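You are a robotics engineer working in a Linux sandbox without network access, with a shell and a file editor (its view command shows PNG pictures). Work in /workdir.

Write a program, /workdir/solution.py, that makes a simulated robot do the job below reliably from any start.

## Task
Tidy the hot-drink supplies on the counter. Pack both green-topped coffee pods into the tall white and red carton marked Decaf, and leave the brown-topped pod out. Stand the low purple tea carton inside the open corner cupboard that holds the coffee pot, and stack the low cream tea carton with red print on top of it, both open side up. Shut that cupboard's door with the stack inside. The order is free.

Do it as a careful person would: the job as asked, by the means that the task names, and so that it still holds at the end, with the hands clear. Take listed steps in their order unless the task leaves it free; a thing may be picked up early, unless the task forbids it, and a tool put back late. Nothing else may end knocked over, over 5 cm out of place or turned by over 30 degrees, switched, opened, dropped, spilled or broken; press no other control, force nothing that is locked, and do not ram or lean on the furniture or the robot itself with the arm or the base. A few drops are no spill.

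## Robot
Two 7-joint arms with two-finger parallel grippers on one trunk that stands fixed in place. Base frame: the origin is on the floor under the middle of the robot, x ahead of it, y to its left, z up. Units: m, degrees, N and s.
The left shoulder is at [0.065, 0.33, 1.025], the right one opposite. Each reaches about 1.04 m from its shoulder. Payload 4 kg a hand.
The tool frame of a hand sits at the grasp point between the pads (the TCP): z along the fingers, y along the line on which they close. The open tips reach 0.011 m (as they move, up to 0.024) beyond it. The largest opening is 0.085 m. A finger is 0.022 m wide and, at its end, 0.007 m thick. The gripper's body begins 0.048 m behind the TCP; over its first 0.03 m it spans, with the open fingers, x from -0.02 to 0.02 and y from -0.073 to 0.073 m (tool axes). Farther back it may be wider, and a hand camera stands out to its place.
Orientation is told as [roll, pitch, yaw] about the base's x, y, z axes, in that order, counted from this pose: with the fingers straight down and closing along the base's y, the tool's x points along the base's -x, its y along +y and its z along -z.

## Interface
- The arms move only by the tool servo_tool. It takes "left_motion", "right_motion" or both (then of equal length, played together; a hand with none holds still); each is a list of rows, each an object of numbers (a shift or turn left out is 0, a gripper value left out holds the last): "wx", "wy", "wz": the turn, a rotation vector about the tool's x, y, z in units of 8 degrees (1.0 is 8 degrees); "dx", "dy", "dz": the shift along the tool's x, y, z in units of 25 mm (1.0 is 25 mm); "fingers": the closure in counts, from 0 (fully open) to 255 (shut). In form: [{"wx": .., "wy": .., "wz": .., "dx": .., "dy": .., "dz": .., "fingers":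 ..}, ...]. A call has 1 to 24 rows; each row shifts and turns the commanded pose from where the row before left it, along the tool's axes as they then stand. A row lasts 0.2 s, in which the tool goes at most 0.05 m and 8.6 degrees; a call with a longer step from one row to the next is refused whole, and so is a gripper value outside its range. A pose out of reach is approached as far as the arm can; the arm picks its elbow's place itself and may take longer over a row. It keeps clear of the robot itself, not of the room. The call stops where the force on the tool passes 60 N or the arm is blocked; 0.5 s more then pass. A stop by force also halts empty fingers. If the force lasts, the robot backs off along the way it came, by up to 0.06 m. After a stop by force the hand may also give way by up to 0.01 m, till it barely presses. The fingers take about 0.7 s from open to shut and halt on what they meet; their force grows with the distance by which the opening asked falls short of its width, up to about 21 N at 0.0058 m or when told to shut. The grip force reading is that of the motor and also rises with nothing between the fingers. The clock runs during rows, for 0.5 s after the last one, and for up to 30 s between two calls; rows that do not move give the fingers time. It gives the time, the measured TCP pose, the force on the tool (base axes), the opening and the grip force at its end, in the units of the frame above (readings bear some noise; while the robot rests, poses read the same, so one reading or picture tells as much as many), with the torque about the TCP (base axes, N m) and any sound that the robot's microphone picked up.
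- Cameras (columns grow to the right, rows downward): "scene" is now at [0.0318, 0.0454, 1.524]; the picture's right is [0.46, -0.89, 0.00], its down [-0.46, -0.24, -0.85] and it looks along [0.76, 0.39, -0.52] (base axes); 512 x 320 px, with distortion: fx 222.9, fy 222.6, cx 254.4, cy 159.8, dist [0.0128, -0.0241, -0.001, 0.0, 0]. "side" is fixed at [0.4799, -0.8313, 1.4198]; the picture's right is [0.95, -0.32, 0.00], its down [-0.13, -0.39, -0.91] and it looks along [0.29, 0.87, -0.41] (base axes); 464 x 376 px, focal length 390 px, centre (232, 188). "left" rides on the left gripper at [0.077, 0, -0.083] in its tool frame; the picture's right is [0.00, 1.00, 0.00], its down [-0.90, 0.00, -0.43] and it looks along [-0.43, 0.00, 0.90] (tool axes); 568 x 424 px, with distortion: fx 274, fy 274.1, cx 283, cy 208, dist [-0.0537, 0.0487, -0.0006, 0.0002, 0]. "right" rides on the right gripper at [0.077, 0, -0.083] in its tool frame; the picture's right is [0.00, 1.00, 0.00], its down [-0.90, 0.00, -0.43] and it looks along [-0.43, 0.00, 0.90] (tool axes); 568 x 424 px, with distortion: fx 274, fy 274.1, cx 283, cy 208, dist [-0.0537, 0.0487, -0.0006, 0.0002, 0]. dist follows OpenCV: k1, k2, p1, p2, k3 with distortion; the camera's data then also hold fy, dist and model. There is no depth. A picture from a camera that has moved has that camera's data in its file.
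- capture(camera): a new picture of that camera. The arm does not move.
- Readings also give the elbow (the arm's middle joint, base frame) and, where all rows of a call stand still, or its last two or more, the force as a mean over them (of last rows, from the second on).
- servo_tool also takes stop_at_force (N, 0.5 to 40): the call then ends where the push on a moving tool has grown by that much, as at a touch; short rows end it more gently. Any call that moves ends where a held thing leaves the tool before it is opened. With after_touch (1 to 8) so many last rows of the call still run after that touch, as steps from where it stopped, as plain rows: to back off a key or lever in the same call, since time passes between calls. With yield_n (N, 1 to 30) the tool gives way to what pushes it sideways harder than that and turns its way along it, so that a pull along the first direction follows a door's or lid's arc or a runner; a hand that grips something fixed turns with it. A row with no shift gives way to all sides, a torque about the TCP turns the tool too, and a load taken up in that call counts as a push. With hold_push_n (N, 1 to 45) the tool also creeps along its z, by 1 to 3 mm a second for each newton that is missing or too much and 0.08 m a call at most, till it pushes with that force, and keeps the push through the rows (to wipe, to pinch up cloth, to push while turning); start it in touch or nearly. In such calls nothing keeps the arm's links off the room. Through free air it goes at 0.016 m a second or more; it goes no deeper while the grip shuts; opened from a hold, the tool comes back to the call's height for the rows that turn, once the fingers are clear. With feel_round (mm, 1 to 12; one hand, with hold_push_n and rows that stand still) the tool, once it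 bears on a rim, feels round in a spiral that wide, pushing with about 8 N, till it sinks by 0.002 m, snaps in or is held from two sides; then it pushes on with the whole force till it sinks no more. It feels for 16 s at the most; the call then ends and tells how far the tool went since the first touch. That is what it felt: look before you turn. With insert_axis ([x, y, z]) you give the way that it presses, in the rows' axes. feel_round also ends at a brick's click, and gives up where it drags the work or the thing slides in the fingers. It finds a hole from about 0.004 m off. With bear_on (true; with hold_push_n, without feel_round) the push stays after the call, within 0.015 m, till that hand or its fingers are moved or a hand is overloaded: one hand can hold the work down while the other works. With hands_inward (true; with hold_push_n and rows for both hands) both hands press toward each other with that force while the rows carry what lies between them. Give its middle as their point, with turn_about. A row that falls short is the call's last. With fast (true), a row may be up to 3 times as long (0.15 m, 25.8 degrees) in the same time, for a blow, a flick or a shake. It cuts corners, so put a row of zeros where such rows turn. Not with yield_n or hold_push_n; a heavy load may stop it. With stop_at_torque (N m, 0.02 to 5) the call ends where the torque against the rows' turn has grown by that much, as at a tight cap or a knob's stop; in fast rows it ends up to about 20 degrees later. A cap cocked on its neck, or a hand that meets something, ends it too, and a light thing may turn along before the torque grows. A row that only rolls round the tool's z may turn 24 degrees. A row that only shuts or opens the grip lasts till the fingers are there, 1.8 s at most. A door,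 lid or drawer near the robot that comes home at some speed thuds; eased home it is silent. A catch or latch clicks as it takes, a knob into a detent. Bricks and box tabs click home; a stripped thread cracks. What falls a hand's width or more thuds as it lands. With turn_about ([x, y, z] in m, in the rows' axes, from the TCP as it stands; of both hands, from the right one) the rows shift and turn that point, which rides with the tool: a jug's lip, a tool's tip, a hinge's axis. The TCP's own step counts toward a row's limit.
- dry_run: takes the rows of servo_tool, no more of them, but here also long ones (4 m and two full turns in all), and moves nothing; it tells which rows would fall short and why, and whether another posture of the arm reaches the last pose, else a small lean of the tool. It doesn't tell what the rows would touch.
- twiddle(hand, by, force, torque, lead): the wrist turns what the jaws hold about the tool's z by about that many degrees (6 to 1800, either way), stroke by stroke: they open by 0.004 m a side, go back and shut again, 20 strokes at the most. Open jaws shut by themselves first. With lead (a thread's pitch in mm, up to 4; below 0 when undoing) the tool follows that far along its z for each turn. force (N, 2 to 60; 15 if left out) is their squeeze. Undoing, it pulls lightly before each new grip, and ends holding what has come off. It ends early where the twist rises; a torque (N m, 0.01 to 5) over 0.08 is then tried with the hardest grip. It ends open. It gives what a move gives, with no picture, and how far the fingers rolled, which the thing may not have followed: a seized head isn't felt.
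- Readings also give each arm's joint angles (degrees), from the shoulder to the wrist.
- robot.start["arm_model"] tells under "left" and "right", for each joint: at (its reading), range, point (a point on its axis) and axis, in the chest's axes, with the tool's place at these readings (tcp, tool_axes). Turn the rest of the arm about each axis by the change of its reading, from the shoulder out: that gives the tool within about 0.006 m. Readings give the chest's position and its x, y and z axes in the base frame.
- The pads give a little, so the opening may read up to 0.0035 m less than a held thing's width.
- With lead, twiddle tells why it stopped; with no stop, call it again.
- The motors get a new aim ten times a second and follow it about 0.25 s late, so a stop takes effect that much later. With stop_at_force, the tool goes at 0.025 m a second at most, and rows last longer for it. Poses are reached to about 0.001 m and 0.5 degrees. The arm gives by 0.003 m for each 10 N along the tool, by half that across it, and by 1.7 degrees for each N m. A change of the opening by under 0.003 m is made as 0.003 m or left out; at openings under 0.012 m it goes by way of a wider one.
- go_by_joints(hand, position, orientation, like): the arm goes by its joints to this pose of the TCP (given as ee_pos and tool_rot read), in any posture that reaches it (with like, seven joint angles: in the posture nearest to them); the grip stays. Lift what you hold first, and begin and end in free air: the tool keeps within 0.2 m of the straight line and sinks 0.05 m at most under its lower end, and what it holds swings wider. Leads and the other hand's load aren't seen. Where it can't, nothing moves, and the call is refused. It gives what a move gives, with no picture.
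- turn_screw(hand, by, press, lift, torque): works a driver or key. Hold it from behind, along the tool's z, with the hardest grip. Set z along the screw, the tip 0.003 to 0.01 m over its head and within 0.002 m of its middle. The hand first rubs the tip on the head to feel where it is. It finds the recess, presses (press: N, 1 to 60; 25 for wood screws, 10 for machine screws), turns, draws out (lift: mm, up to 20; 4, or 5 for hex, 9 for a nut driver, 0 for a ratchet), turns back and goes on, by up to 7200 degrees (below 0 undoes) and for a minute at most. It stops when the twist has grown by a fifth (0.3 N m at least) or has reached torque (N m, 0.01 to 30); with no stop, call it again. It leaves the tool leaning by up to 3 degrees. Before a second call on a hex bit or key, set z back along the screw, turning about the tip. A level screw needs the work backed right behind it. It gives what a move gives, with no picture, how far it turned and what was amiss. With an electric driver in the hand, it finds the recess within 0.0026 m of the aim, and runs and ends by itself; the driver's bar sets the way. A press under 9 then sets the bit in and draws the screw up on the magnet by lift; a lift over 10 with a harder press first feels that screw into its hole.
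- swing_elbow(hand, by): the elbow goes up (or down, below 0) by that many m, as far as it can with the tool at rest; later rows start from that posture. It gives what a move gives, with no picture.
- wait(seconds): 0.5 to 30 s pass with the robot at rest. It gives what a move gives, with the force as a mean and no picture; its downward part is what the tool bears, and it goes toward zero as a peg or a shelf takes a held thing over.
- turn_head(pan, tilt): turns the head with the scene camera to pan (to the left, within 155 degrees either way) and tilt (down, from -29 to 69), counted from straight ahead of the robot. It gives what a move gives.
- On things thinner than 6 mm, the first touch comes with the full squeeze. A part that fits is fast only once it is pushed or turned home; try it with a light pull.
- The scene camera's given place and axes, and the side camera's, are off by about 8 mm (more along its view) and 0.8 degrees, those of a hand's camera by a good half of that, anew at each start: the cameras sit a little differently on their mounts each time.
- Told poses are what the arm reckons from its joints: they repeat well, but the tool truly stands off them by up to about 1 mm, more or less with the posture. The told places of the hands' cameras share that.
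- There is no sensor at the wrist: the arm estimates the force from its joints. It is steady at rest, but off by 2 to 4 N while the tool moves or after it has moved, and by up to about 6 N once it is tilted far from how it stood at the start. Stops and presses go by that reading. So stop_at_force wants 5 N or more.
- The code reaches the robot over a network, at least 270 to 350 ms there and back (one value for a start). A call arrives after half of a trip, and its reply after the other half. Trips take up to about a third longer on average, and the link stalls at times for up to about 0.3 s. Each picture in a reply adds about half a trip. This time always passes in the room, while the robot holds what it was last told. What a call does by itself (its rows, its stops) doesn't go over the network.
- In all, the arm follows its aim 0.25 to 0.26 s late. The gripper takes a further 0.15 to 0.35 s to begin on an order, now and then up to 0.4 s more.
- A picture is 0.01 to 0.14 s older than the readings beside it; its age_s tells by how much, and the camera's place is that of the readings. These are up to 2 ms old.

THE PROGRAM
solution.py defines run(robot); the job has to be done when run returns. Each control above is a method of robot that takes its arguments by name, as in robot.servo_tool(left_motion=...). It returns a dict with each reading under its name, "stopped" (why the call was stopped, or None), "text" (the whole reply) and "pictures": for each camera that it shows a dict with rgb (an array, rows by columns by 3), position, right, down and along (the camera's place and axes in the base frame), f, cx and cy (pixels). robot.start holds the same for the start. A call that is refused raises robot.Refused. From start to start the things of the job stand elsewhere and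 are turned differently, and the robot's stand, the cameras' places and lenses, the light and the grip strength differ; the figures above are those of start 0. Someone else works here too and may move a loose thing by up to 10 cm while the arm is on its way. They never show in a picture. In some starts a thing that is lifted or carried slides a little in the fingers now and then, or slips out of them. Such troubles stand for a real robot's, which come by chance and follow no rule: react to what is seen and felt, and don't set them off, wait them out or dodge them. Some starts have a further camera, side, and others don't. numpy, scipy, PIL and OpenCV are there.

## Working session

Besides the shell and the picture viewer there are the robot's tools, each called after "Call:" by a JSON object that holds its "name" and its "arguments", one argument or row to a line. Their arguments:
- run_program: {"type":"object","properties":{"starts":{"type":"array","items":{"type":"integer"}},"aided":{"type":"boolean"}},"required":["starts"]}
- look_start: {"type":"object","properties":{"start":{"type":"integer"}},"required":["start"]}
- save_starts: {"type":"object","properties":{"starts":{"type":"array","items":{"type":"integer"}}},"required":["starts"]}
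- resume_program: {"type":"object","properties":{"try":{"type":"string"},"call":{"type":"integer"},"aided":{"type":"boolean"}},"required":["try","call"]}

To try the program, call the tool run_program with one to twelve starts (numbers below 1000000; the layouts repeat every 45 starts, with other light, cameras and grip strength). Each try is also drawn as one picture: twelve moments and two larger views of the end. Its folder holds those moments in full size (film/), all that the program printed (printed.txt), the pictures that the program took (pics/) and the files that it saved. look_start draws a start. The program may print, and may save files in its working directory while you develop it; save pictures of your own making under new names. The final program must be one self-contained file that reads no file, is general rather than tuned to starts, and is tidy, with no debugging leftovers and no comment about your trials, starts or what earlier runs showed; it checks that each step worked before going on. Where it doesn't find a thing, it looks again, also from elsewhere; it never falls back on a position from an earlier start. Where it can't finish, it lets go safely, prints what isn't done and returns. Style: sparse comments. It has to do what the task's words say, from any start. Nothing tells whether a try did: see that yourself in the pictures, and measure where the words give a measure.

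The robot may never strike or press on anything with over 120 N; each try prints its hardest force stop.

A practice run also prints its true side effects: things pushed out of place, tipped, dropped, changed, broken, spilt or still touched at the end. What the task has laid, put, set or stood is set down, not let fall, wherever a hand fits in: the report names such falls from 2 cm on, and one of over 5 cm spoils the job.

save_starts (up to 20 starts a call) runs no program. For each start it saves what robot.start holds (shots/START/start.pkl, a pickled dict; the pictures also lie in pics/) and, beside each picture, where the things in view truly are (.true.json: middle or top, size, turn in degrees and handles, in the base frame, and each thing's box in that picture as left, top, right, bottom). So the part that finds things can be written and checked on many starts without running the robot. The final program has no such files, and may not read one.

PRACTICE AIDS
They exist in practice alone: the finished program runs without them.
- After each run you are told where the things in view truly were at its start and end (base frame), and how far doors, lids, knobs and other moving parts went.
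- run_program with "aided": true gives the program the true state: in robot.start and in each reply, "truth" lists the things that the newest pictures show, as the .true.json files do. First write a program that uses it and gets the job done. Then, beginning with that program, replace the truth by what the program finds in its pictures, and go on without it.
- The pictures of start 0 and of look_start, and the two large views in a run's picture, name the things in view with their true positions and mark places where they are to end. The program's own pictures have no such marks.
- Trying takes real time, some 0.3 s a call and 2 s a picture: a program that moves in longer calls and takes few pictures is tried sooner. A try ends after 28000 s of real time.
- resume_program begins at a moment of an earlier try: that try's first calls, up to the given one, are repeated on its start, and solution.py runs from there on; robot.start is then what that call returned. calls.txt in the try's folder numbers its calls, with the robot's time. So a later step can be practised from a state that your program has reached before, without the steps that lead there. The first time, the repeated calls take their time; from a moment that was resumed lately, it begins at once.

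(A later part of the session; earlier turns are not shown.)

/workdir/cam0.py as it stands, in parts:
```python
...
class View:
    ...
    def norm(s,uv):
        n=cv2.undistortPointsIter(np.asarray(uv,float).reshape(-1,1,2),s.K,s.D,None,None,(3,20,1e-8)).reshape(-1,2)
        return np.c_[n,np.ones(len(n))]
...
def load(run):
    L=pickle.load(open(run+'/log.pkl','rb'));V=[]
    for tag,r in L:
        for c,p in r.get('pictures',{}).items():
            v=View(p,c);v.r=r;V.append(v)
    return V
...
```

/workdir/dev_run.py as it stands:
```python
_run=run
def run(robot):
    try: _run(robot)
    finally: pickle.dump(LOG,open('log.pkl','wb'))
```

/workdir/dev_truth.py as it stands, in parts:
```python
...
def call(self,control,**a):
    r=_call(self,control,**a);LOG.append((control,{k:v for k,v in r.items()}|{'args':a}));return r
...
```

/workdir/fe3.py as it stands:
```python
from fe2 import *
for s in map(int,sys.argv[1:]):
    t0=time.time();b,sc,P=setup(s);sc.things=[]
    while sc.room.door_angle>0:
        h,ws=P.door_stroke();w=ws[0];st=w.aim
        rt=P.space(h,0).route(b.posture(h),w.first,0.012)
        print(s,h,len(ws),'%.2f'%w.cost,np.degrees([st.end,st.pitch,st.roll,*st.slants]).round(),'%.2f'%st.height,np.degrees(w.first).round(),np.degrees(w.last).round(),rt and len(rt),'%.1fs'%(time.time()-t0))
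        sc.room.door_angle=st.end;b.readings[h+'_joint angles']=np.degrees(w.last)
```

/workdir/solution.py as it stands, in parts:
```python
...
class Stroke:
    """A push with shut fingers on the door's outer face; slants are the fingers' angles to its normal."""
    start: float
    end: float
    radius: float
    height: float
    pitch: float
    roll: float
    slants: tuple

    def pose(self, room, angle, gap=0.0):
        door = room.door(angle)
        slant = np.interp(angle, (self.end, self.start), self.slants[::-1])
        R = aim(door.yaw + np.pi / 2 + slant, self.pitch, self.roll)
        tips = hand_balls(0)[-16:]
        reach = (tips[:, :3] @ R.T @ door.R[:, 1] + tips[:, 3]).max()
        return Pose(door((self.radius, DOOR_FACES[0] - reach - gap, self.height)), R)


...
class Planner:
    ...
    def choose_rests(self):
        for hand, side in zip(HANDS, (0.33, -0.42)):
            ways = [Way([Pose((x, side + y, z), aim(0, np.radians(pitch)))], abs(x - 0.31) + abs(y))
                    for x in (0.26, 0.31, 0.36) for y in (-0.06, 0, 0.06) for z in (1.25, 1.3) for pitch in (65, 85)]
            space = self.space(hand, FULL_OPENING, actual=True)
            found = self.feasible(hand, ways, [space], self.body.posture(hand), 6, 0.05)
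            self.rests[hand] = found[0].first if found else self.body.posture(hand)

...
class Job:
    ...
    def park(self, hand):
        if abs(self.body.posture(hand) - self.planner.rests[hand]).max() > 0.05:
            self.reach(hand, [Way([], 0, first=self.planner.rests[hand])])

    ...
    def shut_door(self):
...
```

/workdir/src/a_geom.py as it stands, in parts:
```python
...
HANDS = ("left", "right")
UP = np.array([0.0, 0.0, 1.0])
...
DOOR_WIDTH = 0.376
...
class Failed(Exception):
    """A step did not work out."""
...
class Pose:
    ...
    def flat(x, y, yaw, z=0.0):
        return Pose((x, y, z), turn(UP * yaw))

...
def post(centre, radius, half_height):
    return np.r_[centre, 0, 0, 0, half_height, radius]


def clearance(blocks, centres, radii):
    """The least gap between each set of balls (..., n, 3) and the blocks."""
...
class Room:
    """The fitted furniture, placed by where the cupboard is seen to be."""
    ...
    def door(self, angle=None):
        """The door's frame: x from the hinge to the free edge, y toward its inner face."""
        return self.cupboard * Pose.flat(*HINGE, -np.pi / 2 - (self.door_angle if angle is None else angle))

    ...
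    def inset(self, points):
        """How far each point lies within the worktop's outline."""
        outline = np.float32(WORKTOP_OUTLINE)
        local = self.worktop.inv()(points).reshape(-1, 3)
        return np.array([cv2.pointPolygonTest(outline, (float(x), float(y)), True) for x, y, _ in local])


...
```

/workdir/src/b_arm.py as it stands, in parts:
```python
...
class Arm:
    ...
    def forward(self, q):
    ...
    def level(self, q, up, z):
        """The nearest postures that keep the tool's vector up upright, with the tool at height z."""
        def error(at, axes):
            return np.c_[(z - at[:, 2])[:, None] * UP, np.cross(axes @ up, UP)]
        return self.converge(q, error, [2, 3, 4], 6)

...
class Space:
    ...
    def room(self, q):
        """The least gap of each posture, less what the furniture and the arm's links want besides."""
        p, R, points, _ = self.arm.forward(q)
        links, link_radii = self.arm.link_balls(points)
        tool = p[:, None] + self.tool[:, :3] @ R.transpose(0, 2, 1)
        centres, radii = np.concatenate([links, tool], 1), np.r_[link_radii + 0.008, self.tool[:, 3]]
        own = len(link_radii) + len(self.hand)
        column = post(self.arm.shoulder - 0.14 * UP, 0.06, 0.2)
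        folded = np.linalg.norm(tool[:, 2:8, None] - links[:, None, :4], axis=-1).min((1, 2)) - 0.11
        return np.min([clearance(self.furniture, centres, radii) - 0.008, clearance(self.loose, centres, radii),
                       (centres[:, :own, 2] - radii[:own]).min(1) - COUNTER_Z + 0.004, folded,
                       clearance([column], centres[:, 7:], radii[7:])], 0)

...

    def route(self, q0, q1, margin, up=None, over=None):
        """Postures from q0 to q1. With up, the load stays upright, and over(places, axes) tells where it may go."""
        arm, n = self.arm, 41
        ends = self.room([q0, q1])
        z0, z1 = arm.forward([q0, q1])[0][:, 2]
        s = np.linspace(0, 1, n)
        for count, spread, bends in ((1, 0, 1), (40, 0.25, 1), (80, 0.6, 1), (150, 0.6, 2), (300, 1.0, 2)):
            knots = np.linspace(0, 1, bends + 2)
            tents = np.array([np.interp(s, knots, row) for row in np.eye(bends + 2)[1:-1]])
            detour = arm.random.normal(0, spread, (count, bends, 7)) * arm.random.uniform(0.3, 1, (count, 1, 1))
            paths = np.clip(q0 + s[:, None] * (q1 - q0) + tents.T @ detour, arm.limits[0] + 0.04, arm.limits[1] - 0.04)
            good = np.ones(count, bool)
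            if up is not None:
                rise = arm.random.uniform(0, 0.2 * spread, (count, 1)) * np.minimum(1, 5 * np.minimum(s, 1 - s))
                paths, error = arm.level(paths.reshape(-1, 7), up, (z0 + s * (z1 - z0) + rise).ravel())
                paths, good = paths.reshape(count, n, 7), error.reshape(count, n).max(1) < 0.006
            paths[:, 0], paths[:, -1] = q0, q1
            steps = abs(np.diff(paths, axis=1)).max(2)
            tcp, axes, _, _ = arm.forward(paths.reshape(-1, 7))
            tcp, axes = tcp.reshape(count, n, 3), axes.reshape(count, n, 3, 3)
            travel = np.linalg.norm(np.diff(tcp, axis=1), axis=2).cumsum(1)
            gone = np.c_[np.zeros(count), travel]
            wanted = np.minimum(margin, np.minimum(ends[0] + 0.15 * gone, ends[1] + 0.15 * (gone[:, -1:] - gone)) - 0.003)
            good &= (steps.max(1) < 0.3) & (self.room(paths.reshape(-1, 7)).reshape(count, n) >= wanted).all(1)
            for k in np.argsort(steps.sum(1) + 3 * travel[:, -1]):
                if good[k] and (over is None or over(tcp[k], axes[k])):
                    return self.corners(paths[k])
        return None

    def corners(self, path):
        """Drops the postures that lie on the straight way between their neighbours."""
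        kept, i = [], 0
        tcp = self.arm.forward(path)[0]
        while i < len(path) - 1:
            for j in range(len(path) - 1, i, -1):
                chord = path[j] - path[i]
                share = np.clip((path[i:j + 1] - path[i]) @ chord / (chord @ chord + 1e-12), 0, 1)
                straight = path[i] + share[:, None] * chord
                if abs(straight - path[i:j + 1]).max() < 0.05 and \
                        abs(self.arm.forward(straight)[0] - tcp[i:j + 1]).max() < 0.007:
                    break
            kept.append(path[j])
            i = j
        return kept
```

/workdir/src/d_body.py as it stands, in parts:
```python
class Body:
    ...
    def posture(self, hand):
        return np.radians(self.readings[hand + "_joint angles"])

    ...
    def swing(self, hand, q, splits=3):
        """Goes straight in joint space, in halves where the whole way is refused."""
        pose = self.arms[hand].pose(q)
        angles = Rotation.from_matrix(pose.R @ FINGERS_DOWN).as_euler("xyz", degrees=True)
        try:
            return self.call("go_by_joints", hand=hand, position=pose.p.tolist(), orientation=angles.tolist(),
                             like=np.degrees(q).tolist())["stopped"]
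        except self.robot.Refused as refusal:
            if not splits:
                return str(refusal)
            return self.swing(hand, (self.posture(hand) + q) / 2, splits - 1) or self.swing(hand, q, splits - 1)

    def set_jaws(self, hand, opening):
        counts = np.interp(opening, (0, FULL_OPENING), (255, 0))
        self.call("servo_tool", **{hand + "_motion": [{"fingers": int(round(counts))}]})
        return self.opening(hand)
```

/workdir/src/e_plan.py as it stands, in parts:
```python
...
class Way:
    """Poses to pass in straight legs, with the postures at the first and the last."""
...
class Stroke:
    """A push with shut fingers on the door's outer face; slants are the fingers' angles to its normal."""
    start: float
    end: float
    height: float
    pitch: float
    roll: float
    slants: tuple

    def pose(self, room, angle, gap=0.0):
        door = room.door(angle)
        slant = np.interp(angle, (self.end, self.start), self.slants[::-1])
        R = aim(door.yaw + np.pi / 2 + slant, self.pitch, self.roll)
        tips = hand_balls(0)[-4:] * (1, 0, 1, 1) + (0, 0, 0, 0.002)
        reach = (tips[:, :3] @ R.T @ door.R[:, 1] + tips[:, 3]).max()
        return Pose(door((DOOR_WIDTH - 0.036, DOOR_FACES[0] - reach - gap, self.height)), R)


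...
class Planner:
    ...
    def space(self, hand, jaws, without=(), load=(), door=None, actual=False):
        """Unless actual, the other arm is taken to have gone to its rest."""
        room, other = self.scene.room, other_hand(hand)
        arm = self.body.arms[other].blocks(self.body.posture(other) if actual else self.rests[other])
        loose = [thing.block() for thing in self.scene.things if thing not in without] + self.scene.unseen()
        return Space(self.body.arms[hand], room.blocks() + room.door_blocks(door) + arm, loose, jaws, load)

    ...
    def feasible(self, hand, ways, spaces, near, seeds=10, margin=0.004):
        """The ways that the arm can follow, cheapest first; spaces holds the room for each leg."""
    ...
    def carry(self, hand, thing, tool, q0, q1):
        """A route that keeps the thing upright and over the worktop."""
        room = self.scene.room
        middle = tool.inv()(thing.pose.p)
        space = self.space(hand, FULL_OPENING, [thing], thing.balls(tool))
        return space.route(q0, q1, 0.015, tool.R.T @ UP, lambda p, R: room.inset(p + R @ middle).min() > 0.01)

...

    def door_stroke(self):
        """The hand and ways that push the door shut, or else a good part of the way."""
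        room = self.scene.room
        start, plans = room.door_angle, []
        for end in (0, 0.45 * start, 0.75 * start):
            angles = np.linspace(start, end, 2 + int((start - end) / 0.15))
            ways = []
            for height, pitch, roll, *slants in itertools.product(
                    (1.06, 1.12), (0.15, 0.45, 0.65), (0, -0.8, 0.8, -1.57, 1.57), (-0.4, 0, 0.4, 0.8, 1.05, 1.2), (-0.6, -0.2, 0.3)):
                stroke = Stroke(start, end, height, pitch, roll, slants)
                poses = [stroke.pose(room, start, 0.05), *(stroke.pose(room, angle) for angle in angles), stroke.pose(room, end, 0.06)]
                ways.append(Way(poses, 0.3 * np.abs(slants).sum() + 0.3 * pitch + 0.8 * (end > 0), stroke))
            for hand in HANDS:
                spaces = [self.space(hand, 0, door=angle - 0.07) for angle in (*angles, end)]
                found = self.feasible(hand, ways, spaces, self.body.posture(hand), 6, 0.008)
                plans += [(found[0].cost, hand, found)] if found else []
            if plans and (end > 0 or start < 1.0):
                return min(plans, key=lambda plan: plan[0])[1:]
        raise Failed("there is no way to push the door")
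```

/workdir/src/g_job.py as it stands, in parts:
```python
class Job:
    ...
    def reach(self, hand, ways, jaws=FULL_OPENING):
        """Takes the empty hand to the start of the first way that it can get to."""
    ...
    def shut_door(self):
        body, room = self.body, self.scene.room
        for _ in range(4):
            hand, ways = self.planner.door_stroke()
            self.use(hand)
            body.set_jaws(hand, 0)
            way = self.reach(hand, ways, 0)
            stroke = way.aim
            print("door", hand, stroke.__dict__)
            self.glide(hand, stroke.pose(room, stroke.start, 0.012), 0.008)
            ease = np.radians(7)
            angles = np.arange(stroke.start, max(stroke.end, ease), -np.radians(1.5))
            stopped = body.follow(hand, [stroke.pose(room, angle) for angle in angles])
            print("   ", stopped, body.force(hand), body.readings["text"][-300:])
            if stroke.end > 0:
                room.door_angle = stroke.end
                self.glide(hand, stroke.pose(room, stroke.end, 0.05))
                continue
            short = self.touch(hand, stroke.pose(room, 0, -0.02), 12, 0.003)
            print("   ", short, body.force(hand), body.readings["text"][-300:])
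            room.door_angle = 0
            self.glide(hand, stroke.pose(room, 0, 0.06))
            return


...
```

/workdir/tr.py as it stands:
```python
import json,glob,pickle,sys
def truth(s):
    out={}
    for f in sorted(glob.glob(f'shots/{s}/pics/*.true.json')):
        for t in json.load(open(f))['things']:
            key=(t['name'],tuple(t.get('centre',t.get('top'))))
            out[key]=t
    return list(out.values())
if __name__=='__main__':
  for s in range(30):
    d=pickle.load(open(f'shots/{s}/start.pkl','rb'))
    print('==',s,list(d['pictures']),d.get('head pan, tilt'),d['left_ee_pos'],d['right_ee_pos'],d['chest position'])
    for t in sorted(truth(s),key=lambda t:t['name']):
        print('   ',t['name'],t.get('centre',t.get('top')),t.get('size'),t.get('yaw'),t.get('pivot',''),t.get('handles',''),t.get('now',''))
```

```bash
cd /workdir; python - <<'E'
s=open('/workdir/src/e_plan.py').read()
a=s.index("    def door_stroke")
s=s[:a]+'''    def door_stroke(self):
        """The hand and way that push the door shut, or else a good part of the way."""
        room = self.scene.room
        start, options = room.door_angle, []
        for end in (0, 0.45 * start):
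            angles = np.linspace(start, end, 2 + int((start - end) / 0.15))
            ways = []
            for spot, pitch, roll, *slants in itertools.product(((0.34, 1.06), (0.34, 1.12), (0.275, 0.99)), (0.2, 0.5, 0.65, 0.8),
                                                                (0, 0.8, 1.57, -1.57), (0, 0.5, 1.0, 1.2), (-0.45, 0, 0.3)):
                stroke = Stroke(start, end, *spot, pitch, roll, slants)
                poses = [stroke.pose(room, start, 0.04), *(stroke.pose(room, angle) for angle in angles), stroke.pose(room, end, 0.06)]
                ways.append(Way(poses, 0.2 * np.abs(slants).sum() + 3 * (0.34 - spot[0]) + 0.8 * (end > 0), stroke))
            for hand in HANDS:
                spaces = [self.space(hand, 0, door=angle - 0.08) for angle in (*angles, end)]
                options += [(hand, way) for way in self.feasible(hand, ways, spaces, self.body.posture(hand), 6, 0.006)]
        for hand, way in sorted(options, key=lambda option: option[1].cost)[:40]:
            if self.space(hand, 0).route(self.body.posture(hand), way.first, 0.012) is not None:
                return hand, way
        raise Failed("there is no way to push the door")


'''
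s=s.replace("    height: float\n","    radius: float\n    height: float\n").replace("door((DOOR_WIDTH - 0.036, DOOR","door((self.radius, DOOR")
open('/workdir/src/e_plan.py','w').write(s)
s=open('fe3.py').read().replace("h,ws=P.door_stroke();w=ws[0];","h,w=P.door_stroke();").replace("len(ws),","")
open('fe3.py','w').write(s)
s=open('/workdir/src/g_job.py').read()
s=s.replace("hand, ways = self.planner.door_stroke()","hand, way = self.planner.door_stroke()").replace("way = self.reach(hand, ways, 0)","self.reach(hand, [way], 0)")
open('/workdir/src/g_job.py','w').write(s)
E
python - <<'E'
import sys;sys.path.insert(0,'/workdir')
import os;os.chdir('/workdir')
from tr import truth
d={}
for s in range(50):
    g=[t for t in truth(s) if t['name']=='appliance garage'][0];d.setdefault(tuple(g['top'][:2]),[]).append(s)
print(d)
E
export OMP_NUM_THREADS=1 OPENBLAS_NUM_THREADS=1; python fe3.py 0 1 2 4 6 7 24 27
```

```text
{(0.807, 0.824): [0, 19, 21, 25, 40, 41, 45], (0.757, 0.724): [1, 3, 7, 8, 26, 35, 38, 48], (0.807, 0.775): [2, 5, 36], (0.757, 0.775): [4, 11, 14, 28], (0.757, 0.824): [6, 22, 39], (0.757, 0.774): [9, 12, 13, 15, 16, 18, 23, 29, 30, 32, 33, 42, 43, 44, 49], (0.757, 0.825): [10, 17, 34], (0.807, 0.774): [20, 31, 47], (1.047, -0.022): [24, 27], (0.807, 0.724): [37], (0.757, 0.725): [46]}
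0 left 1.13 [ 0. 37.  0. 69.  0.] 1.12 [ 26. -68.  42. 123.  49.  60.  -8.] [  7.  24.  11.  85.  49.  40. -73.] 2 2.9s
1 left 1.48 [ 0. 37. 90. 69.  0.] 1.12 [ 23. -76.  18. 129.  42.  75.  69.] [ -9.  22. -30.  91.  69.  61.  -4.] 2 4.1s
2 left 1.26 [ 0. 37.  0. 69.  0.] 1.12 [ 23. -67.  34. 128.  46.  60. -15.] [  1.  25.  -6.  84.  59.  50. -83.] 2 2.7s
4 left 1.34 [ 0. 37.  0. 69.  0.] 1.12 [ 23. -76.  28. 126.  45.  72. -12.] [ -2.  19. -11.  93.  63.  50. -88.] None 2.6s
6 left 1.24 [ 0. 37.  0. 69.  0.] 1.12 [ 25. -76.  36. 121.  49.  71.  -6.] [  7.  18.  10.  94.  54.  39. -78.] None 3.1s
7 left 1.38 [ 0. 37.  0. 69.  0.] 1.12 [  4. -68.  30. 130.  28.  59.   2.] [-128.  -32. -113.   91.   10.   34.  -52.] None 2.6s
24 left 1.09 [  0.  29. -90.  69. -26.] 1.12 [-65.  -9. -43. 130. -88.  44.  19.] [-116.  -56. -109.   59.  -75.   35.  -63.] 2 2.8s
27 left 1.19 [  0.  29. -90.  69. -26.] 1.12 [-65.  -9. -43. 130. -88.  44.  19.] [-116.  -56. -110.   59.  -75.   35.  -63.] 4 3.4s
```

```bash
cd /workdir; python - <<'E'
s=open('/workdir/src/b_arm.py').read()
a=s.index("    def route(");b=s.index("    def corners(")
s=s[:a]+'''    def route(self, q0, q1, margin, up=None, over=None):
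        """Postures from q0 to q1. With up, the load stays upright, and over(places, axes) tells where it may go."""
        arm = self.arm
        ends, tips = self.room([q0, q1]) - 0.003, arm.forward([q0, q1])[0]

        def legs(starts, stops):
            starts, stops = np.broadcast_arrays(np.atleast_2d(starts), np.atleast_2d(stops))
            n = int(np.clip(abs(stops - starts).max() / 0.04, 4, 70))
            paths, good = np.linspace(starts, stops, n, axis=1), np.ones((len(starts), n), bool)
            if up is not None:
                heights = np.linspace(arm.forward(starts)[0][:, 2], arm.forward(stops)[0][:, 2], n, axis=1)
                upright, error = arm.level(paths.reshape(-1, 7), up, heights.ravel())
                paths[:, 1:-1], good = upright.reshape(paths.shape)[:, 1:-1], error.reshape(good.shape) < 0.006
                good[:, 1:] &= abs(np.diff(paths, axis=1)).max(2) < 0.3
            tcp, axes, _, _ = arm.forward(paths.reshape(-1, 7))
            wanted = np.minimum(margin, (ends + 0.15 * np.linalg.norm(tcp[:, None] - tips, axis=2)).min(1))
            free = (self.room(paths.reshape(-1, 7)) >= wanted) & (over(tcp, axes) if over else True)
            length = (abs(np.diff(paths, axis=1)).max(2) + 3 * np.linalg.norm(np.diff(tcp.reshape(-1, n, 3), axis=1), axis=2)).sum(1)
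            return paths, np.where((good & free.reshape(good.shape)).all(1), length, np.inf)

        paths, length = legs(q0, q1)
        if length[0] < np.inf:
            return self.corners(paths[0])
        for spread in (0.25, 0.5, 0.9):
            share = np.clip(arm.random.uniform(-0.2, 1.2, (150, 1)), 0, 1)
            vias = q0 + share * (q1 - q0) + arm.random.normal(0, spread, (150, 7)) * arm.random.uniform(0.3, 1, (150, 1))
            vias = np.clip(vias, arm.limits[0] + 0.1, arm.limits[1] - 0.1)
            if up is not None:
                heights = tips[0, 2] + share[:, 0] * (tips[1, 2] - tips[0, 2]) + arm.random.uniform(0, 0.25 * spread, 150)
                vias = arm.level(vias, up, heights)[0]
            vias = vias[self.room(vias) > min(margin, ends.min())]
            if not len(vias):
                continue
            (out, out_length), (back, back_length) = legs(q0, vias), legs(vias, q1)
            guess = out_length[:, None] + 2 * abs(vias[:, None] - vias).max(2) + back_length
            i, j = np.unravel_index(np.argsort(guess, axis=None)[:min(80, np.isfinite(guess).sum())], guess.shape)
            if len(i):
                across, length = legs(vias[i], vias[j])
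                k = np.argmin(out_length[i] + length + back_length[j])
                if length[k] < np.inf:
                    return self.corners(np.vstack([out[i[k]], across[k], back[j[k]]]))
        return None

'''+s[b:]
open('/workdir/src/b_arm.py','w').write(s)
s=open('/workdir/src/e_plan.py').read()
s=s.replace("lambda p, R: room.inset(p + R @ middle).min() > 0.01)","lambda p, R: room.inset(p + R @ middle) > 0.01)")
open('/workdir/src/e_plan.py','w').write(s)
E
export OMP_NUM_THREADS=1 OPENBLAS_NUM_THREADS=1; python fe3.py 0 1 2 4 6 7 24 37 10 & python fe2.py 0 3 4 5 12 24 27 33 > v/a.txt; wait; cat v/a.txt; cat src/a_geom.py src/b_arm.py src/d_body.py dev_truth.py src/[e-g]*.py dev_run.py > solution.py
```

```text
0 left 1.13 [ 0. 37.  0. 69.  0.] 1.12 [ 26. -68.  42. 123.  49.  60.  -8.] [  7.  24.  11.  85.  49.  40. -73.] 3 3.1s
1 left 1.39 [ 0. 37.  0. 69.  0.] 1.12 [ -3. -64.  33. 130.  22.  55.  12.] [-125.  -36. -106.   91.   -2.   34.  -42.] 3 3.0s
2 left 1.13 [  0.  37.  46.   0. -26.] 0.99 [ 66. -97.  52.  92.  45. 104.  98.] [115. -67.  84. 115. 119.  72. -35.] 3 2.9s
4 left 1.34 [ 0. 37.  0. 69.  0.] 1.12 [ 23. -76.  28. 126.  45.  72. -12.] [ -2.  19. -11.  93.  63.  50. -88.] 3 2.4s
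6 left 1.24 [ 0. 37.  0. 69.  0.] 1.12 [ 25. -76.  36. 121.  49.  71.  -6.] [  7.  18.  10.  94.  54.  39. -78.] 3 3.1s
7 left 1.38 [ 0. 37.  0. 69.  0.] 1.12 [  4. -68.  30. 130.  28.  59.   2.] [-128.  -32. -113.   91.   10.   34.  -52.] 3 3.0s
24 left 1.09 [  0.  29. -90.  69. -26.] 1.12 [-65.  -9. -43. 130. -88.  44.  19.] [-116.  -56. -109.   59.  -75.   35.  -63.] 3 3.5s
37 left 1.37 [ 0. 37.  0. 69.  0.] 1.12 [ -2. -55.  34. 133.  19.  45.  11.] [-135.  -38. -114.   81.   -1.   38.  -43.] 3 3.1s
10 left 1.40 [ 0. 37.  0. 69. 17.] 1.12 [  8. -62.  50. 121.  29.  54.  19.] [-144.  -36. -121.   81.   15.   44.  -62.] 3 3.4s
 0  pod r28/0.6 pod r38/0.6 purple l39/0.3 cream l25/1.1 4.7s
 3  pod r48/0.5 pod r48/0.4 purple l25/1.8 cream l25/0.6 4.6s
 4  pod r48/0.6 pod r48/0.5 purple [r55/0.9 0.17,0.04] l39/0.4 cream l32/0.6 5.4s
 5  pod r48/0.4 pod r48/0.5 purple [l45/1.3W 0.17,-0.44] l39/0.5 cream l32/0.6 4.6s
12  pod l20/0.5 pod l20/0.6 purple [l45/1.3W 0.10,-0.44] l39/0.4 cream l25/0.5 5.7s
24  pod r60/0.3 pod r74/0.4 purple r39/0.5 cream r32/1.1 5.8s
27  pod r38/0.5 pod r38/0.6 purple r25/0.6 cream [r70/0.6 0.24,-0.04] r32/0.5 7.8s
33  pod l20/0.6 pod l38/0.5 purple [l45/1.3W 0.10,-0.36] l55/0.4 cream l32/0.6 8.1s
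```

Call:
{"name": "run_program", "arguments": {
  "starts": [0],
  "aided": true
}}

```text
start 0: the program crashed; ended at 304 s after 145 calls; force stops 0; side effects: none; picture: runs/009_start0/film.png
truly, at the start (base frame, m): decaf coffee pod middle [0.687, -0.118, 0.91], turned 13.0 degrees; coffee pod box middle [0.941, -0.315, 0.965], turned 25.0 degrees; decaf coffee pod middle [0.631, -0.248, 0.91], turned -51.0 degrees; tea box middle [0.838, -0.057, 0.929], turned -175.0 degrees; appliance garage top [0.807, 0.824, 0.91], turned -45.0 degrees; tea box middle [0.653, 0.056, 0.929], turned -121.0 degrees; appliance garage door middle [0.388, 0.685, 1.098], turned to 95.0 degrees (shut 0.0, open 95.0)
truly, at the end (base frame, m): decaf coffee pod middle [0.933, -0.327, 0.914], turned 20.0 degrees; coffee pod box middle [0.941, -0.315, 0.965], turned 25.0 degrees; decaf coffee pod middle [0.942, -0.304, 0.958], turned -29.0 degrees; tea box middle [0.787, 0.725, 0.947], turned -123.0 degrees; appliance garage top [0.807, 0.824, 0.91], turned -45.0 degrees; tea box middle [0.787, 0.725, 1.028], turned -123.0 degrees; appliance garage door middle [0.388, 0.685, 1.098], turned to 95.0 degrees (shut 0.0, open 95.0)
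truly, parts that move: appliance garage door turns from 0 (shut) to 95 (open) degrees: 95 at the start, 95 to 95 on the way, 95 at the end; microwave stop button slides from 0 (shut) to 2 (open) mm: -0 at the start, -0 to -0 on the way, -0 at the end; microwave start button slides from 0 (shut) to 2 (open) mm: -0 at the start, -0 to -0 on the way, -0 at the end; microwave time dial turns from 0 (shut) to 330 (open) degrees: 0 at the start, 0 to 0 on the way, 0 at the end; corner cabinet drawer slides from 0 (shut) to 380 (open) mm: 0 at the start, 0 to 0 on the way, 0 at the end; utensil cabinet top drawer slides from 0 (shut) to 390 (open) mm: 0 at the start, 0 to 0 on the way, 0 at the end; gas range front left knob turns from 0 (shut) to 160 (open) degrees: 0 at the start, 0 to 0 on the way, 0 at the end; utensil cabinet middle drawer slides from 0 (shut) to 390 (open) mm: 0 at the start, 0 to 0 on the way, 0 at the end
[('green', array([ 0.687, -0.118,  0.91 ])), ('decaf', array([ 0.941, -0.315,  0.965])), ('green', array([ 0.631, -0.248,  0.91 ])), ('purple', array([ 0.838, -0.057,  0.929])), ('cream', array([0.653, 0.056, 0.929])), ('brown', array([ 0.758, -0.372,  0.91 ]))]
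move green pod IntoDecaf right 28 0.078
   lower 5 None
move green pod IntoDecaf right 38 0.078
   lower 5 None
move purple carton OnShelf left 39 0.085
   t=155 purple carton off by [ 0.0006  0.0018 -0.003 ] 0.4 tilt 1
   t=167 purple carton off by [-0.0015  0.0007 -0.0017] 0.3 tilt 4
   lower 5 0.004361896976098409
move cream carton OnPurple left 32 0.085
the left arm was stopped: stopped (left hand): the held thing left the tool; the commanded pose is now the measured one
   t=244 cream carton off by [ 0.07   0.147 -0.044] 0.0 tilt 0
move cream carton OnPurple left 32 0.085
   t=273 cream carton off by [ 0.013 -0.016  0.   ] 28.0 tilt 0
   lower 5 0.01010989614189999
Traceback (most recent call last):
  File "solution.py", line 1132, in run
    try: _run(robot)
         ~~~~^^^^^^^
  File "solution.py", line 1129, in run
    Job(robot).tidy()
    ~~~~~~~~~~~~~~~^^
  File "solution.py", line 1099, in tidy
    self.shut_door()
    ~~~~~~~~~~~~~~^^
  File "solution.py", line 1109, in shut_door
    self.reach(hand, [way], 0)
    ~~~~~~~~~~^^^^^^^^^^^^^^^^
  File "solution.py", line 878, in reach
    self.travel(hand, route)
    ~~~~~~~~~~~^^^^^^^^^^^^^
  File "solution.py", line 865, in travel
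    raise Failed(f"the {hand} arm was stopped: {stopped}")
<run_path>.Failed: the left arm was stopped: it found no way there; nothing moved
```

View /workdir/runs/009_start0/film.png

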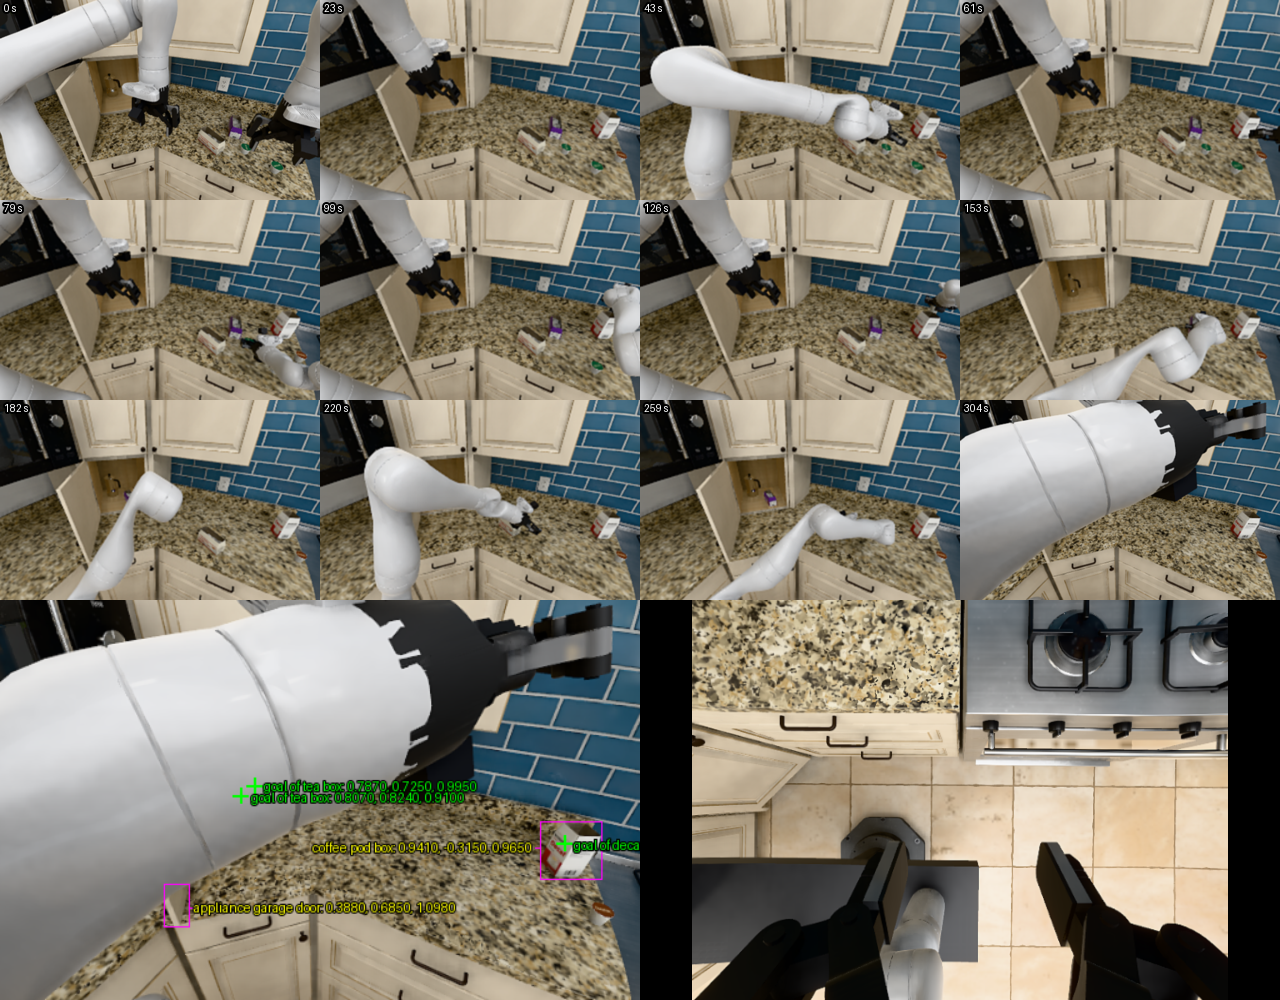

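```bash
cd /workdir; cat > lg.py <<'E'
import pickle,sys,numpy as np
np.set_printoptions(precision=3,suppress=True,linewidth=220)
L=pickle.load(open(sys.argv[1]+'/log.pkl','rb'));a,b=map(int,sys.argv[2:4])
for i,(c,r) in list(enumerate(L))[a:b]:
    A=r['args'];h=A.get('hand') or A.get('camera') or ('left' if 'left_motion' in A else 'right')
    s=f"{i} {c[:5]} {h} t={r.get('t',0):.0f}"
    if c!='capture' and h+'_ee_pos' in r: s+=f" {r[h+'_ee_pos']} F{r[h+'_force']} op{r[h+'_opening']} {(r['stopped'] or '')[:70]}"
    if 'like' in A: s+=' dq%.0f'%abs(np.array(A['like'])-r[h+'_joint angles']).max()
    if len(sys.argv)>4:
        T=r.get('truth') or [];T=T['things'] if isinstance(T,dict) else T
        s+=' '+str([(t['centre'],t.get('yaw'),t.get('tilt')) for t in T if sys.argv[4] in t['name']])
    print(s)
E
python lg.py runs/009_start0 95 146 tea; tail -5 runs/009_start0/calls.txt
```

```text
95 go_by left t=212 [0.5677, 0.3379, 1.0916] F[1.2, 2.3, 2.8] op0.0852  dq5 [([0.787, 0.725, 0.947], -123.0, 0), ([0.723, 0.204, 0.929], -120.0, 0)]
96 captu left t=0 [([0.787, 0.725, 0.947], -123.0, 0), ([0.723, 0.204, 0.929], -120.0, 0)]
97 go_by left t=215 [0.6039, 0.1857, 1.0911] F[1.9, 1.9, 0.9] op0.0852  dq3 [([0.787, 0.725, 0.947], -123.0, 0), ([0.723, 0.204, 0.929], -120.0, 0)]
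98 captu left t=0 [([0.787, 0.725, 0.947], -123.0, 0), ([0.723, 0.204, 0.929], -120.0, 0)]
99 go_by left t=220 [0.613, 0.0636, 1.072] F[1.2, 3.4, 2.8] op0.0852  dq1 [([0.787, 0.725, 0.947], -123.0, 0), ([0.723, 0.204, 0.929], -120.0, 0)]
100 go_by left t=224 [0.5679, -0.0814, 1.0915] F[0.9, 3.7, 2.9] op0.0852  dq2 [([0.787, 0.725, 0.947], -123.0, 0), ([0.723, 0.204, 0.929], -120.0, 0)]
101 captu left t=0 [([0.787, 0.725, 0.947], -123.0, 0), ([0.723, 0.204, 0.929], -120.0, 0)]
102 go_by left t=229 [0.5905, 0.059, 1.0913] F[-3.2, 0.1, 0.8] op0.0852  dq2 [([0.787, 0.725, 0.947], -123.0, 0), ([0.723, 0.204, 0.929], -120.0, 0)]
103 captu left t=0 [([0.787, 0.725, 0.947], -123.0, 0), ([0.723, 0.204, 0.929], -120.0, 0)]
104 go_by left t=231 [0.5592, -0.1215, 1.0919] F[-1.6, 0.8, 2.0] op0.0852  dq3 [([0.787, 0.725, 0.947], -123.0, 0), ([0.723, 0.204, 0.929], -120.0, 0)]
105 captu left t=0 [([0.787, 0.725, 0.947], -123.0, 0), ([0.723, 0.204, 0.929], -120.0, 0)]
106 go_by left t=234 [0.5245, -0.1975, 1.0379] F[-0.5, 0.6, 1.8] op0.0852  dq1 [([0.787, 0.725, 0.947], -123.0, 0), ([0.723, 0.204, 0.929], -120.0, 0)]
107 go_by left t=235 [0.499, -0.2725, 1.029] F[-0.9, 1.8, 2.1] op0.0852  dq2 [([0.787, 0.725, 0.947], -123.0, 0), ([0.723, 0.204, 0.929], -120.0, 0)]
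108 captu left t=0 [([0.787, 0.725, 0.947], -123.0, 0), ([0.723, 0.204, 0.929], -120.0, 0)]
109 go_by left t=239 [0.6255, 0.4185, 1.1024] F[-4.3, 0.7, 0.5] op0.0852  dq0 [([0.787, 0.725, 0.947], -123.0, 0), ([0.723, 0.204, 0.929], -120.0, 0)]
110 captu left t=0 [([0.787, 0.725, 0.947], -123.0, 0), ([0.723, 0.204, 0.929], -120.0, 0)]
111 go_by left t=244 [0.5129, 0.5044, 1.1678] F[-2.8, 2.8, -0.8] op0.0852  dq2 [([0.787, 0.725, 0.947], -123.0, 0), ([0.723, 0.204, 0.929], -120.0, 0)]
112 captu left t=0 [([0.787, 0.725, 0.947], -123.0, 0), ([0.723, 0.204, 0.929], -120.0, 0)]
113 servo left t=246 [0.5131, 0.5043, 1.1678] F[-2.7, 2.8, -0.8] op0.0852  [([0.787, 0.725, 0.947], -123.0, 0), ([0.723, 0.204, 0.929], -120.0, 0)]
114 go_by left t=251 [0.6815, 0.1311, 1.0218] F[-2.4, 1.2, 0.9] op0.0852  dq4 [([0.787, 0.725, 0.947], -123.0, 0), ([0.723, 0.204, 0.929], -120.0, 0)]
115 captu left t=0 [([0.787, 0.725, 0.947], -123.0, 0), ([0.723, 0.204, 0.929], -120.0, 0)]
116 servo left t=253 [0.7001, 0.1658, 1.0024] F[-3.3, 0.0, -0.1] op0.0852  [([0.787, 0.725, 0.947], -123.0, 0), ([0.723, 0.204, 0.929], -120.0, 0)]
117 servo left t=256 [0.701, 0.1664, 0.946] F[-2.6, 2.0, -0.7] op0.0852  [([0.787, 0.725, 0.947], -123.0, 0), ([0.723, 0.204, 0.929], -120.0, 0)]
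118 captu left t=0 [([0.787, 0.725, 0.947], -123.0, 0), ([0.723, 0.204, 0.929], -120.0, 0)]
119 servo left t=259 [0.7011, 0.1658, 0.9472] F[-2.4, 0.7, -1.0] op0.0636  [([0.787, 0.725, 0.947], -123.0, 0), ([0.723, 0.205, 0.929], -120.0, 0)]
120 servo left t=261 [0.7001, 0.166, 0.9918] F[-1.3, -0.2, -2.1] op0.0636  [([0.787, 0.725, 0.947], -123.0, 0), ([0.722, 0.205, 0.974], -120.0, 0)]
121 captu left t=0 [([0.787, 0.725, 0.947], -123.0, 0), ([0.722, 0.205, 0.974], -120.0, 0)]
122 go_by left t=264 [0.7131, 0.3175, 1.0392] F[-2.3, 0.9, -1.0] op0.0636  dq0 [([0.787, 0.725, 0.947], -123.0, 0), ([0.734, 0.356, 1.021], -120.0, 0)]
123 go_by left t=265 [0.6897, 0.4681, 1.0642] F[-3.1, 1.2, 1.0] op0.0636  dq2 [([0.787, 0.725, 0.947], -123.0, 0), ([0.705, 0.51, 1.046], -111.0, 0)]
124 go_by left t=267 [0.6591, 0.5283, 1.0826] F[-0.9, -0.1, 1.0] op0.0636  dq2 [([0.787, 0.725, 0.947], -123.0, 0), ([0.682, 0.566, 1.064], -123.0, 0)]
125 captu left t=0 [([0.787, 0.725, 0.947], -123.0, 0), ([0.682, 0.566, 1.064], -123.0, 0)]
126 servo left t=270 [0.6586, 0.5282, 1.0821] F[-1.5, 1.9, -1.4] op0.0636  [([0.787, 0.725, 0.947], -123.0, 0), ([0.695, 0.551, 1.064], -151.0, 0)]
127 captu left t=0 [([0.787, 0.725, 0.947], -123.0, 0), ([0.695, 0.55, 1.064], -151.0, 0)]
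128 servo left t=273 [0.6596, 0.5282, 1.0829] F[-1.3, 1.9, -2.3] op0.0636  [([0.787, 0.725, 0.947], -123.0, 0), ([0.682, 0.565, 1.065], -123.0, 0)]
129 servo left t=277 [0.7634, 0.6873, 1.0727] F[-3.4, 2.6, -1.2] op0.0636  [([0.787, 0.725, 0.947], -123.0, 0), ([0.786, 0.725, 1.054], -123.0, 1)]
130 captu left t=0 [([0.787, 0.725, 0.947], -123.0, 0), ([0.786, 0.725, 1.054], -123.0, 1)]
131 servo left t=279 [0.7643, 0.6875, 1.0709] F[-3.1, 2.7, -1.0] op0.0636  [([0.787, 0.725, 0.947], -123.0, 0), ([0.787, 0.725, 1.053], -123.0, 1)]
132 servo left t=281 [0.7646, 0.6877, 1.0458] F[-0.4, -0.1, 1.9] op0.0636 stopped in row 9 (left hand): the force on the tool changed by as much [([0.787, 0.725, 0.947], -123.0, 0), ([0.787, 0.725, 1.028], -123.0, 0)]
133 servo left t=283 [0.7647, 0.6878, 1.0459] F[-0.4, 0.6, 1.3] op0.0852  [([0.787, 0.725, 0.947], -123.0, 0), ([0.787, 0.725, 1.028], -123.0, 0)]
134 servo left t=285 [0.7523, 0.6708, 1.1081] F[-3.6, 1.1, 0.1] op0.0852  [([0.787, 0.725, 0.947], -123.0, 0), ([0.787, 0.725, 1.028], -123.0, 0)]
135 servo left t=288 [0.6614, 0.527, 1.1099] F[-2.8, 2.0, 1.7] op0.0852  [([0.787, 0.725, 0.947], -123.0, 0), ([0.787, 0.725, 1.028], -123.0, 0)]
136 captu left t=0 [([0.787, 0.725, 0.947], -123.0, 0), ([0.787, 0.725, 1.028], -123.0, 0)]
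137 servo left t=294 [0.6614, 0.5273, 1.1096] F[-2.9, 2.1, 1.8] op0.0  [([0.787, 0.725, 0.947], -123.0, 0), ([0.787, 0.725, 1.028], -123.0, 0)]
138 go_by left t=299 [0.5336, 0.2253, 1.3604] F[-0.3, 1.2, 1.1] op0.0  dq1 [([0.787, 0.725, 0.947], -123.0, 0), ([0.787, 0.725, 1.028], -123.0, 0)]
139 go_by left t=301 [0.3692, 0.0875, 1.4764] F[-0.2, 1.6, 2.5] op0.0  dq0 [([0.787, 0.725, 0.947], -123.0, 0), ([0.787, 0.725, 1.028], -123.0, 0)]
140 go_by left t=303 [0.2667, 0.033, 1.5135] F[-2.4, 1.2, 2.2] op0.0  dq1 [([0.787, 0.725, 0.947], -123.0, 0), ([0.787, 0.725, 1.028], -123.0, 0)]
137 288.9 s capture
138 294.3 s servo_tool
139 298.6 s go_by_joints
140 301.1 s go_by_joints
141 303.1 s go_by_joints
```

```bash
cd /workdir; python - <<'E'
s=open('/workdir/src/b_arm.py').read()
s=s.replace('''        column = post(self.arm.shoulder - 0.14 * UP, 0.06, 0.2)
''','''        trunk = [post(self.arm.shoulder - 0.14 * UP, 0.06, 0.2), post((-0.02, 0, 1.2), 0.11, 0.45)]
''').replace('''clearance([column], centres[:, 7:], radii[7:])], 0)''','''clearance(trunk[:1], centres[:, 7:], radii[7:]), clearance(trunk[1:], centres, radii)], 0)''')
open('/workdir/src/b_arm.py','w').write(s)
s=open('/workdir/src/d_body.py').read()
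a=s.index("        try:\n            return self.call(\"go_by");b=s.index("    def set_jaws")
s=s[:a]+'''        try:
            stopped = self.call("go_by_joints", hand=hand, position=pose.p.tolist(), orientation=angles.tolist(),
                                like=np.degrees(q).tolist())["stopped"]
        except self.robot.Refused as refusal:
            stopped = f"{refusal}; nothing moved"
        if stopped and "nothing moved" in stopped and splits:
            return self.swing(hand, (self.posture(hand) + q) / 2, splits - 1) or self.swing(hand, q, splits - 1)
        return stopped

'''+s[b:]
open('/workdir/src/d_body.py','w').write(s)
E
cat > mk.sh <<'E'
cat src/a_geom.py src/b_arm.py src/d_body.py dev_truth.py src/[e-g]*.py $1 dev_run.py > solution.py
E
cat > ex4.py <<'E'
def run(robot):
    j=Job(robot);j.scene.room=Room(Pose.flat(0.6726,0.6896,np.radians(45)));j.scene.known=True
    j.planner.choose_rests();j.shut_door();j.park('left')
E
sh mk.sh ex4.py; python - <<'E'
import pickle
L=pickle.load(open('/workdir/runs/009_start0/log.pkl','rb'))
for c,r in L[-5:]: print(c,r['args'],r['text'][-200:] if r['stopped'] else '')
print(L[-1][1].keys())
E
```

```text
capture {'camera': 'left'} 
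servo_tool {'left_motion': [{'fingers': 255}]} 
go_by_joints {'hand': 'left', 'position': [0.53390378026469, 0.2255849250783184, 1.3601848183370129], 'orientation': [47.64405897323995, 56.90756887843358, -126.83377190057678], 'like': [-0.23200326558138173, -14.071725325417603, -20.074029497791383, 95.47073977533675, 29.214632709009674, 35.560575024987386, -62.33383855611213]} 
go_by_joints {'hand': 'left', 'position': [0.37012644007986495, 0.08777431207107127, 1.4761337999522506], 'orientation': [83.68660001141014, 68.80598489833623, -114.70365340633428], 'like': [0.017996734418618227, -33.521725325417606, -27.274029497791386, 98.02073977533676, 8.564632709009672, 26.06057502498739, -43.633838556112124]} 
go_by_joints {'hand': 'left', 'position': [0.26704454617133044, 0.03256434584450851, 1.5130707926943439], 'orientation': [116.56326500163547, 72.9565498852376, -91.72246042488429], 'like': [0.5679967344186183, -43.271725325417606, -30.62402949779138, 99.32073977533676, -1.3853672909903287, 21.46057502498739, -34.733838556112126]} 
dict_keys(['stopped', 'text', 't', 'left_ee_pos', 'left_tool_rot', 'left_force', 'left_moment', 'left_opening', 'left_finger_force', 'left_joint angles', 'left_elbow', 'right_ee_pos', 'right_tool_rot', 'right_force', 'right_moment', 'right_opening', 'right_finger_force', 'right_joint angles', 'right_elbow', 'chest position', 'chest axes', 'head pan, tilt', 'truth', 'pictures', 'args'])
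```

Call:
{"name": "resume_program", "arguments": {
  "try": "009_start0",
  "call": 138,
  "aided": true
}}

```text
start 0: the program crashed; ended at 303 s after 2 calls; force stops 0; side effects: garage door is still touched; picture: runs/010_start0/film.png
truly, at the start (base frame, m): decaf coffee pod middle [0.687, -0.118, 0.91], turned 13.0 degrees; coffee pod box middle [0.941, -0.315, 0.965], turned 25.0 degrees; decaf coffee pod middle [0.631, -0.248, 0.91], turned -51.0 degrees; tea box middle [0.838, -0.057, 0.929], turned -175.0 degrees; appliance garage top [0.807, 0.824, 0.91], turned -45.0 degrees; tea box middle [0.653, 0.056, 0.929], turned -121.0 degrees; appliance garage door middle [0.388, 0.685, 1.098], turned to 95.0 degrees (shut 0.0, open 95.0)
truly, at the end (base frame, m): decaf coffee pod middle [0.933, -0.327, 0.914], turned 20.0 degrees; coffee pod box middle [0.941, -0.315, 0.965], turned 25.0 degrees; decaf coffee pod middle [0.942, -0.304, 0.958], turned -29.0 degrees; tea box middle [0.787, 0.725, 0.947], turned -123.0 degrees; appliance garage top [0.807, 0.824, 0.91], turned -45.0 degrees; tea box middle [0.787, 0.725, 1.028], turned -123.0 degrees; appliance garage door middle [0.388, 0.685, 1.098], turned to 95.0 degrees (shut 0.0, open 95.0); microwave start button middle [0.376, 0.647, 1.385], slid to -0.0 (shut 0.0, open 0.002); microwave stop button middle [0.332, 0.647, 1.385], slid to -0.0 (shut 0.0, open 0.002); microwave time dial middle [0.354, 0.638, 1.507], turned to 0.0 degrees (shut 0.0, open 330.0); microwave turntable middle [0.083, 0.843, 1.378], turned to 0.0 degrees (shut 0.0, open 90.0); corner cabinet drawer middle [0.518, 0.609, 0.766], slid to 0.0 (shut 0.0, open 0.38)
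truly, parts that move: appliance garage door turns from 0 (shut) to 95 (open) degrees: 95 at the start, 95 to 95 on the way, 95 at the end; microwave stop button slides from 0 (shut) to 2 (open) mm: -0 at the start, -0 to -0 on the way, -0 at the end; microwave start button slides from 0 (shut) to 2 (open) mm: -0 at the start, -0 to -0 on the way, -0 at the end; microwave time dial turns from 0 (shut) to 330 (open) degrees: 0 at the start, 0 to 0 on the way, 0 at the end; corner cabinet drawer slides from 0 (shut) to 380 (open) mm: 0 at the start, 0 to 0 on the way, 0 at the end; utensil cabinet top drawer slides from 0 (shut) to 390 (open) mm: 0 at the start, 0 to 0 on the way, 0 at the end; gas range front left knob turns from 0 (shut) to 160 (open) degrees: 0 at the start, 0 to 0 on the way, 0 at the end; utensil cabinet middle drawer slides from 0 (shut) to 390 (open) mm: 0 at the start, 0 to 0 on the way, 0 at the end
Traceback (most recent call last):
  File "solution.py", line 1136, in run
    try: _run(robot)
         ~~~~^^^^^^^
  File "solution.py", line 1133, in run
    j.planner.choose_rests();j.shut_door();j.park('left')
                             ~~~~~~~~~~~^^
  File "solution.py", line 1110, in shut_door
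    self.reach(hand, [way], 0)
    ~~~~~~~~~~^^^^^^^^^^^^^^^^
  File "solution.py", line 879, in reach
    self.travel(hand, route)
    ~~~~~~~~~~~^^^^^^^^^^^^^
  File "solution.py", line 866, in travel
    raise Failed(f"the {hand} arm was stopped: {stopped}")
<run_path>.Failed: the left arm was stopped: stopped (left hand): the arm was blocked (hand on something outside); the commanded pose is now the measured one
```

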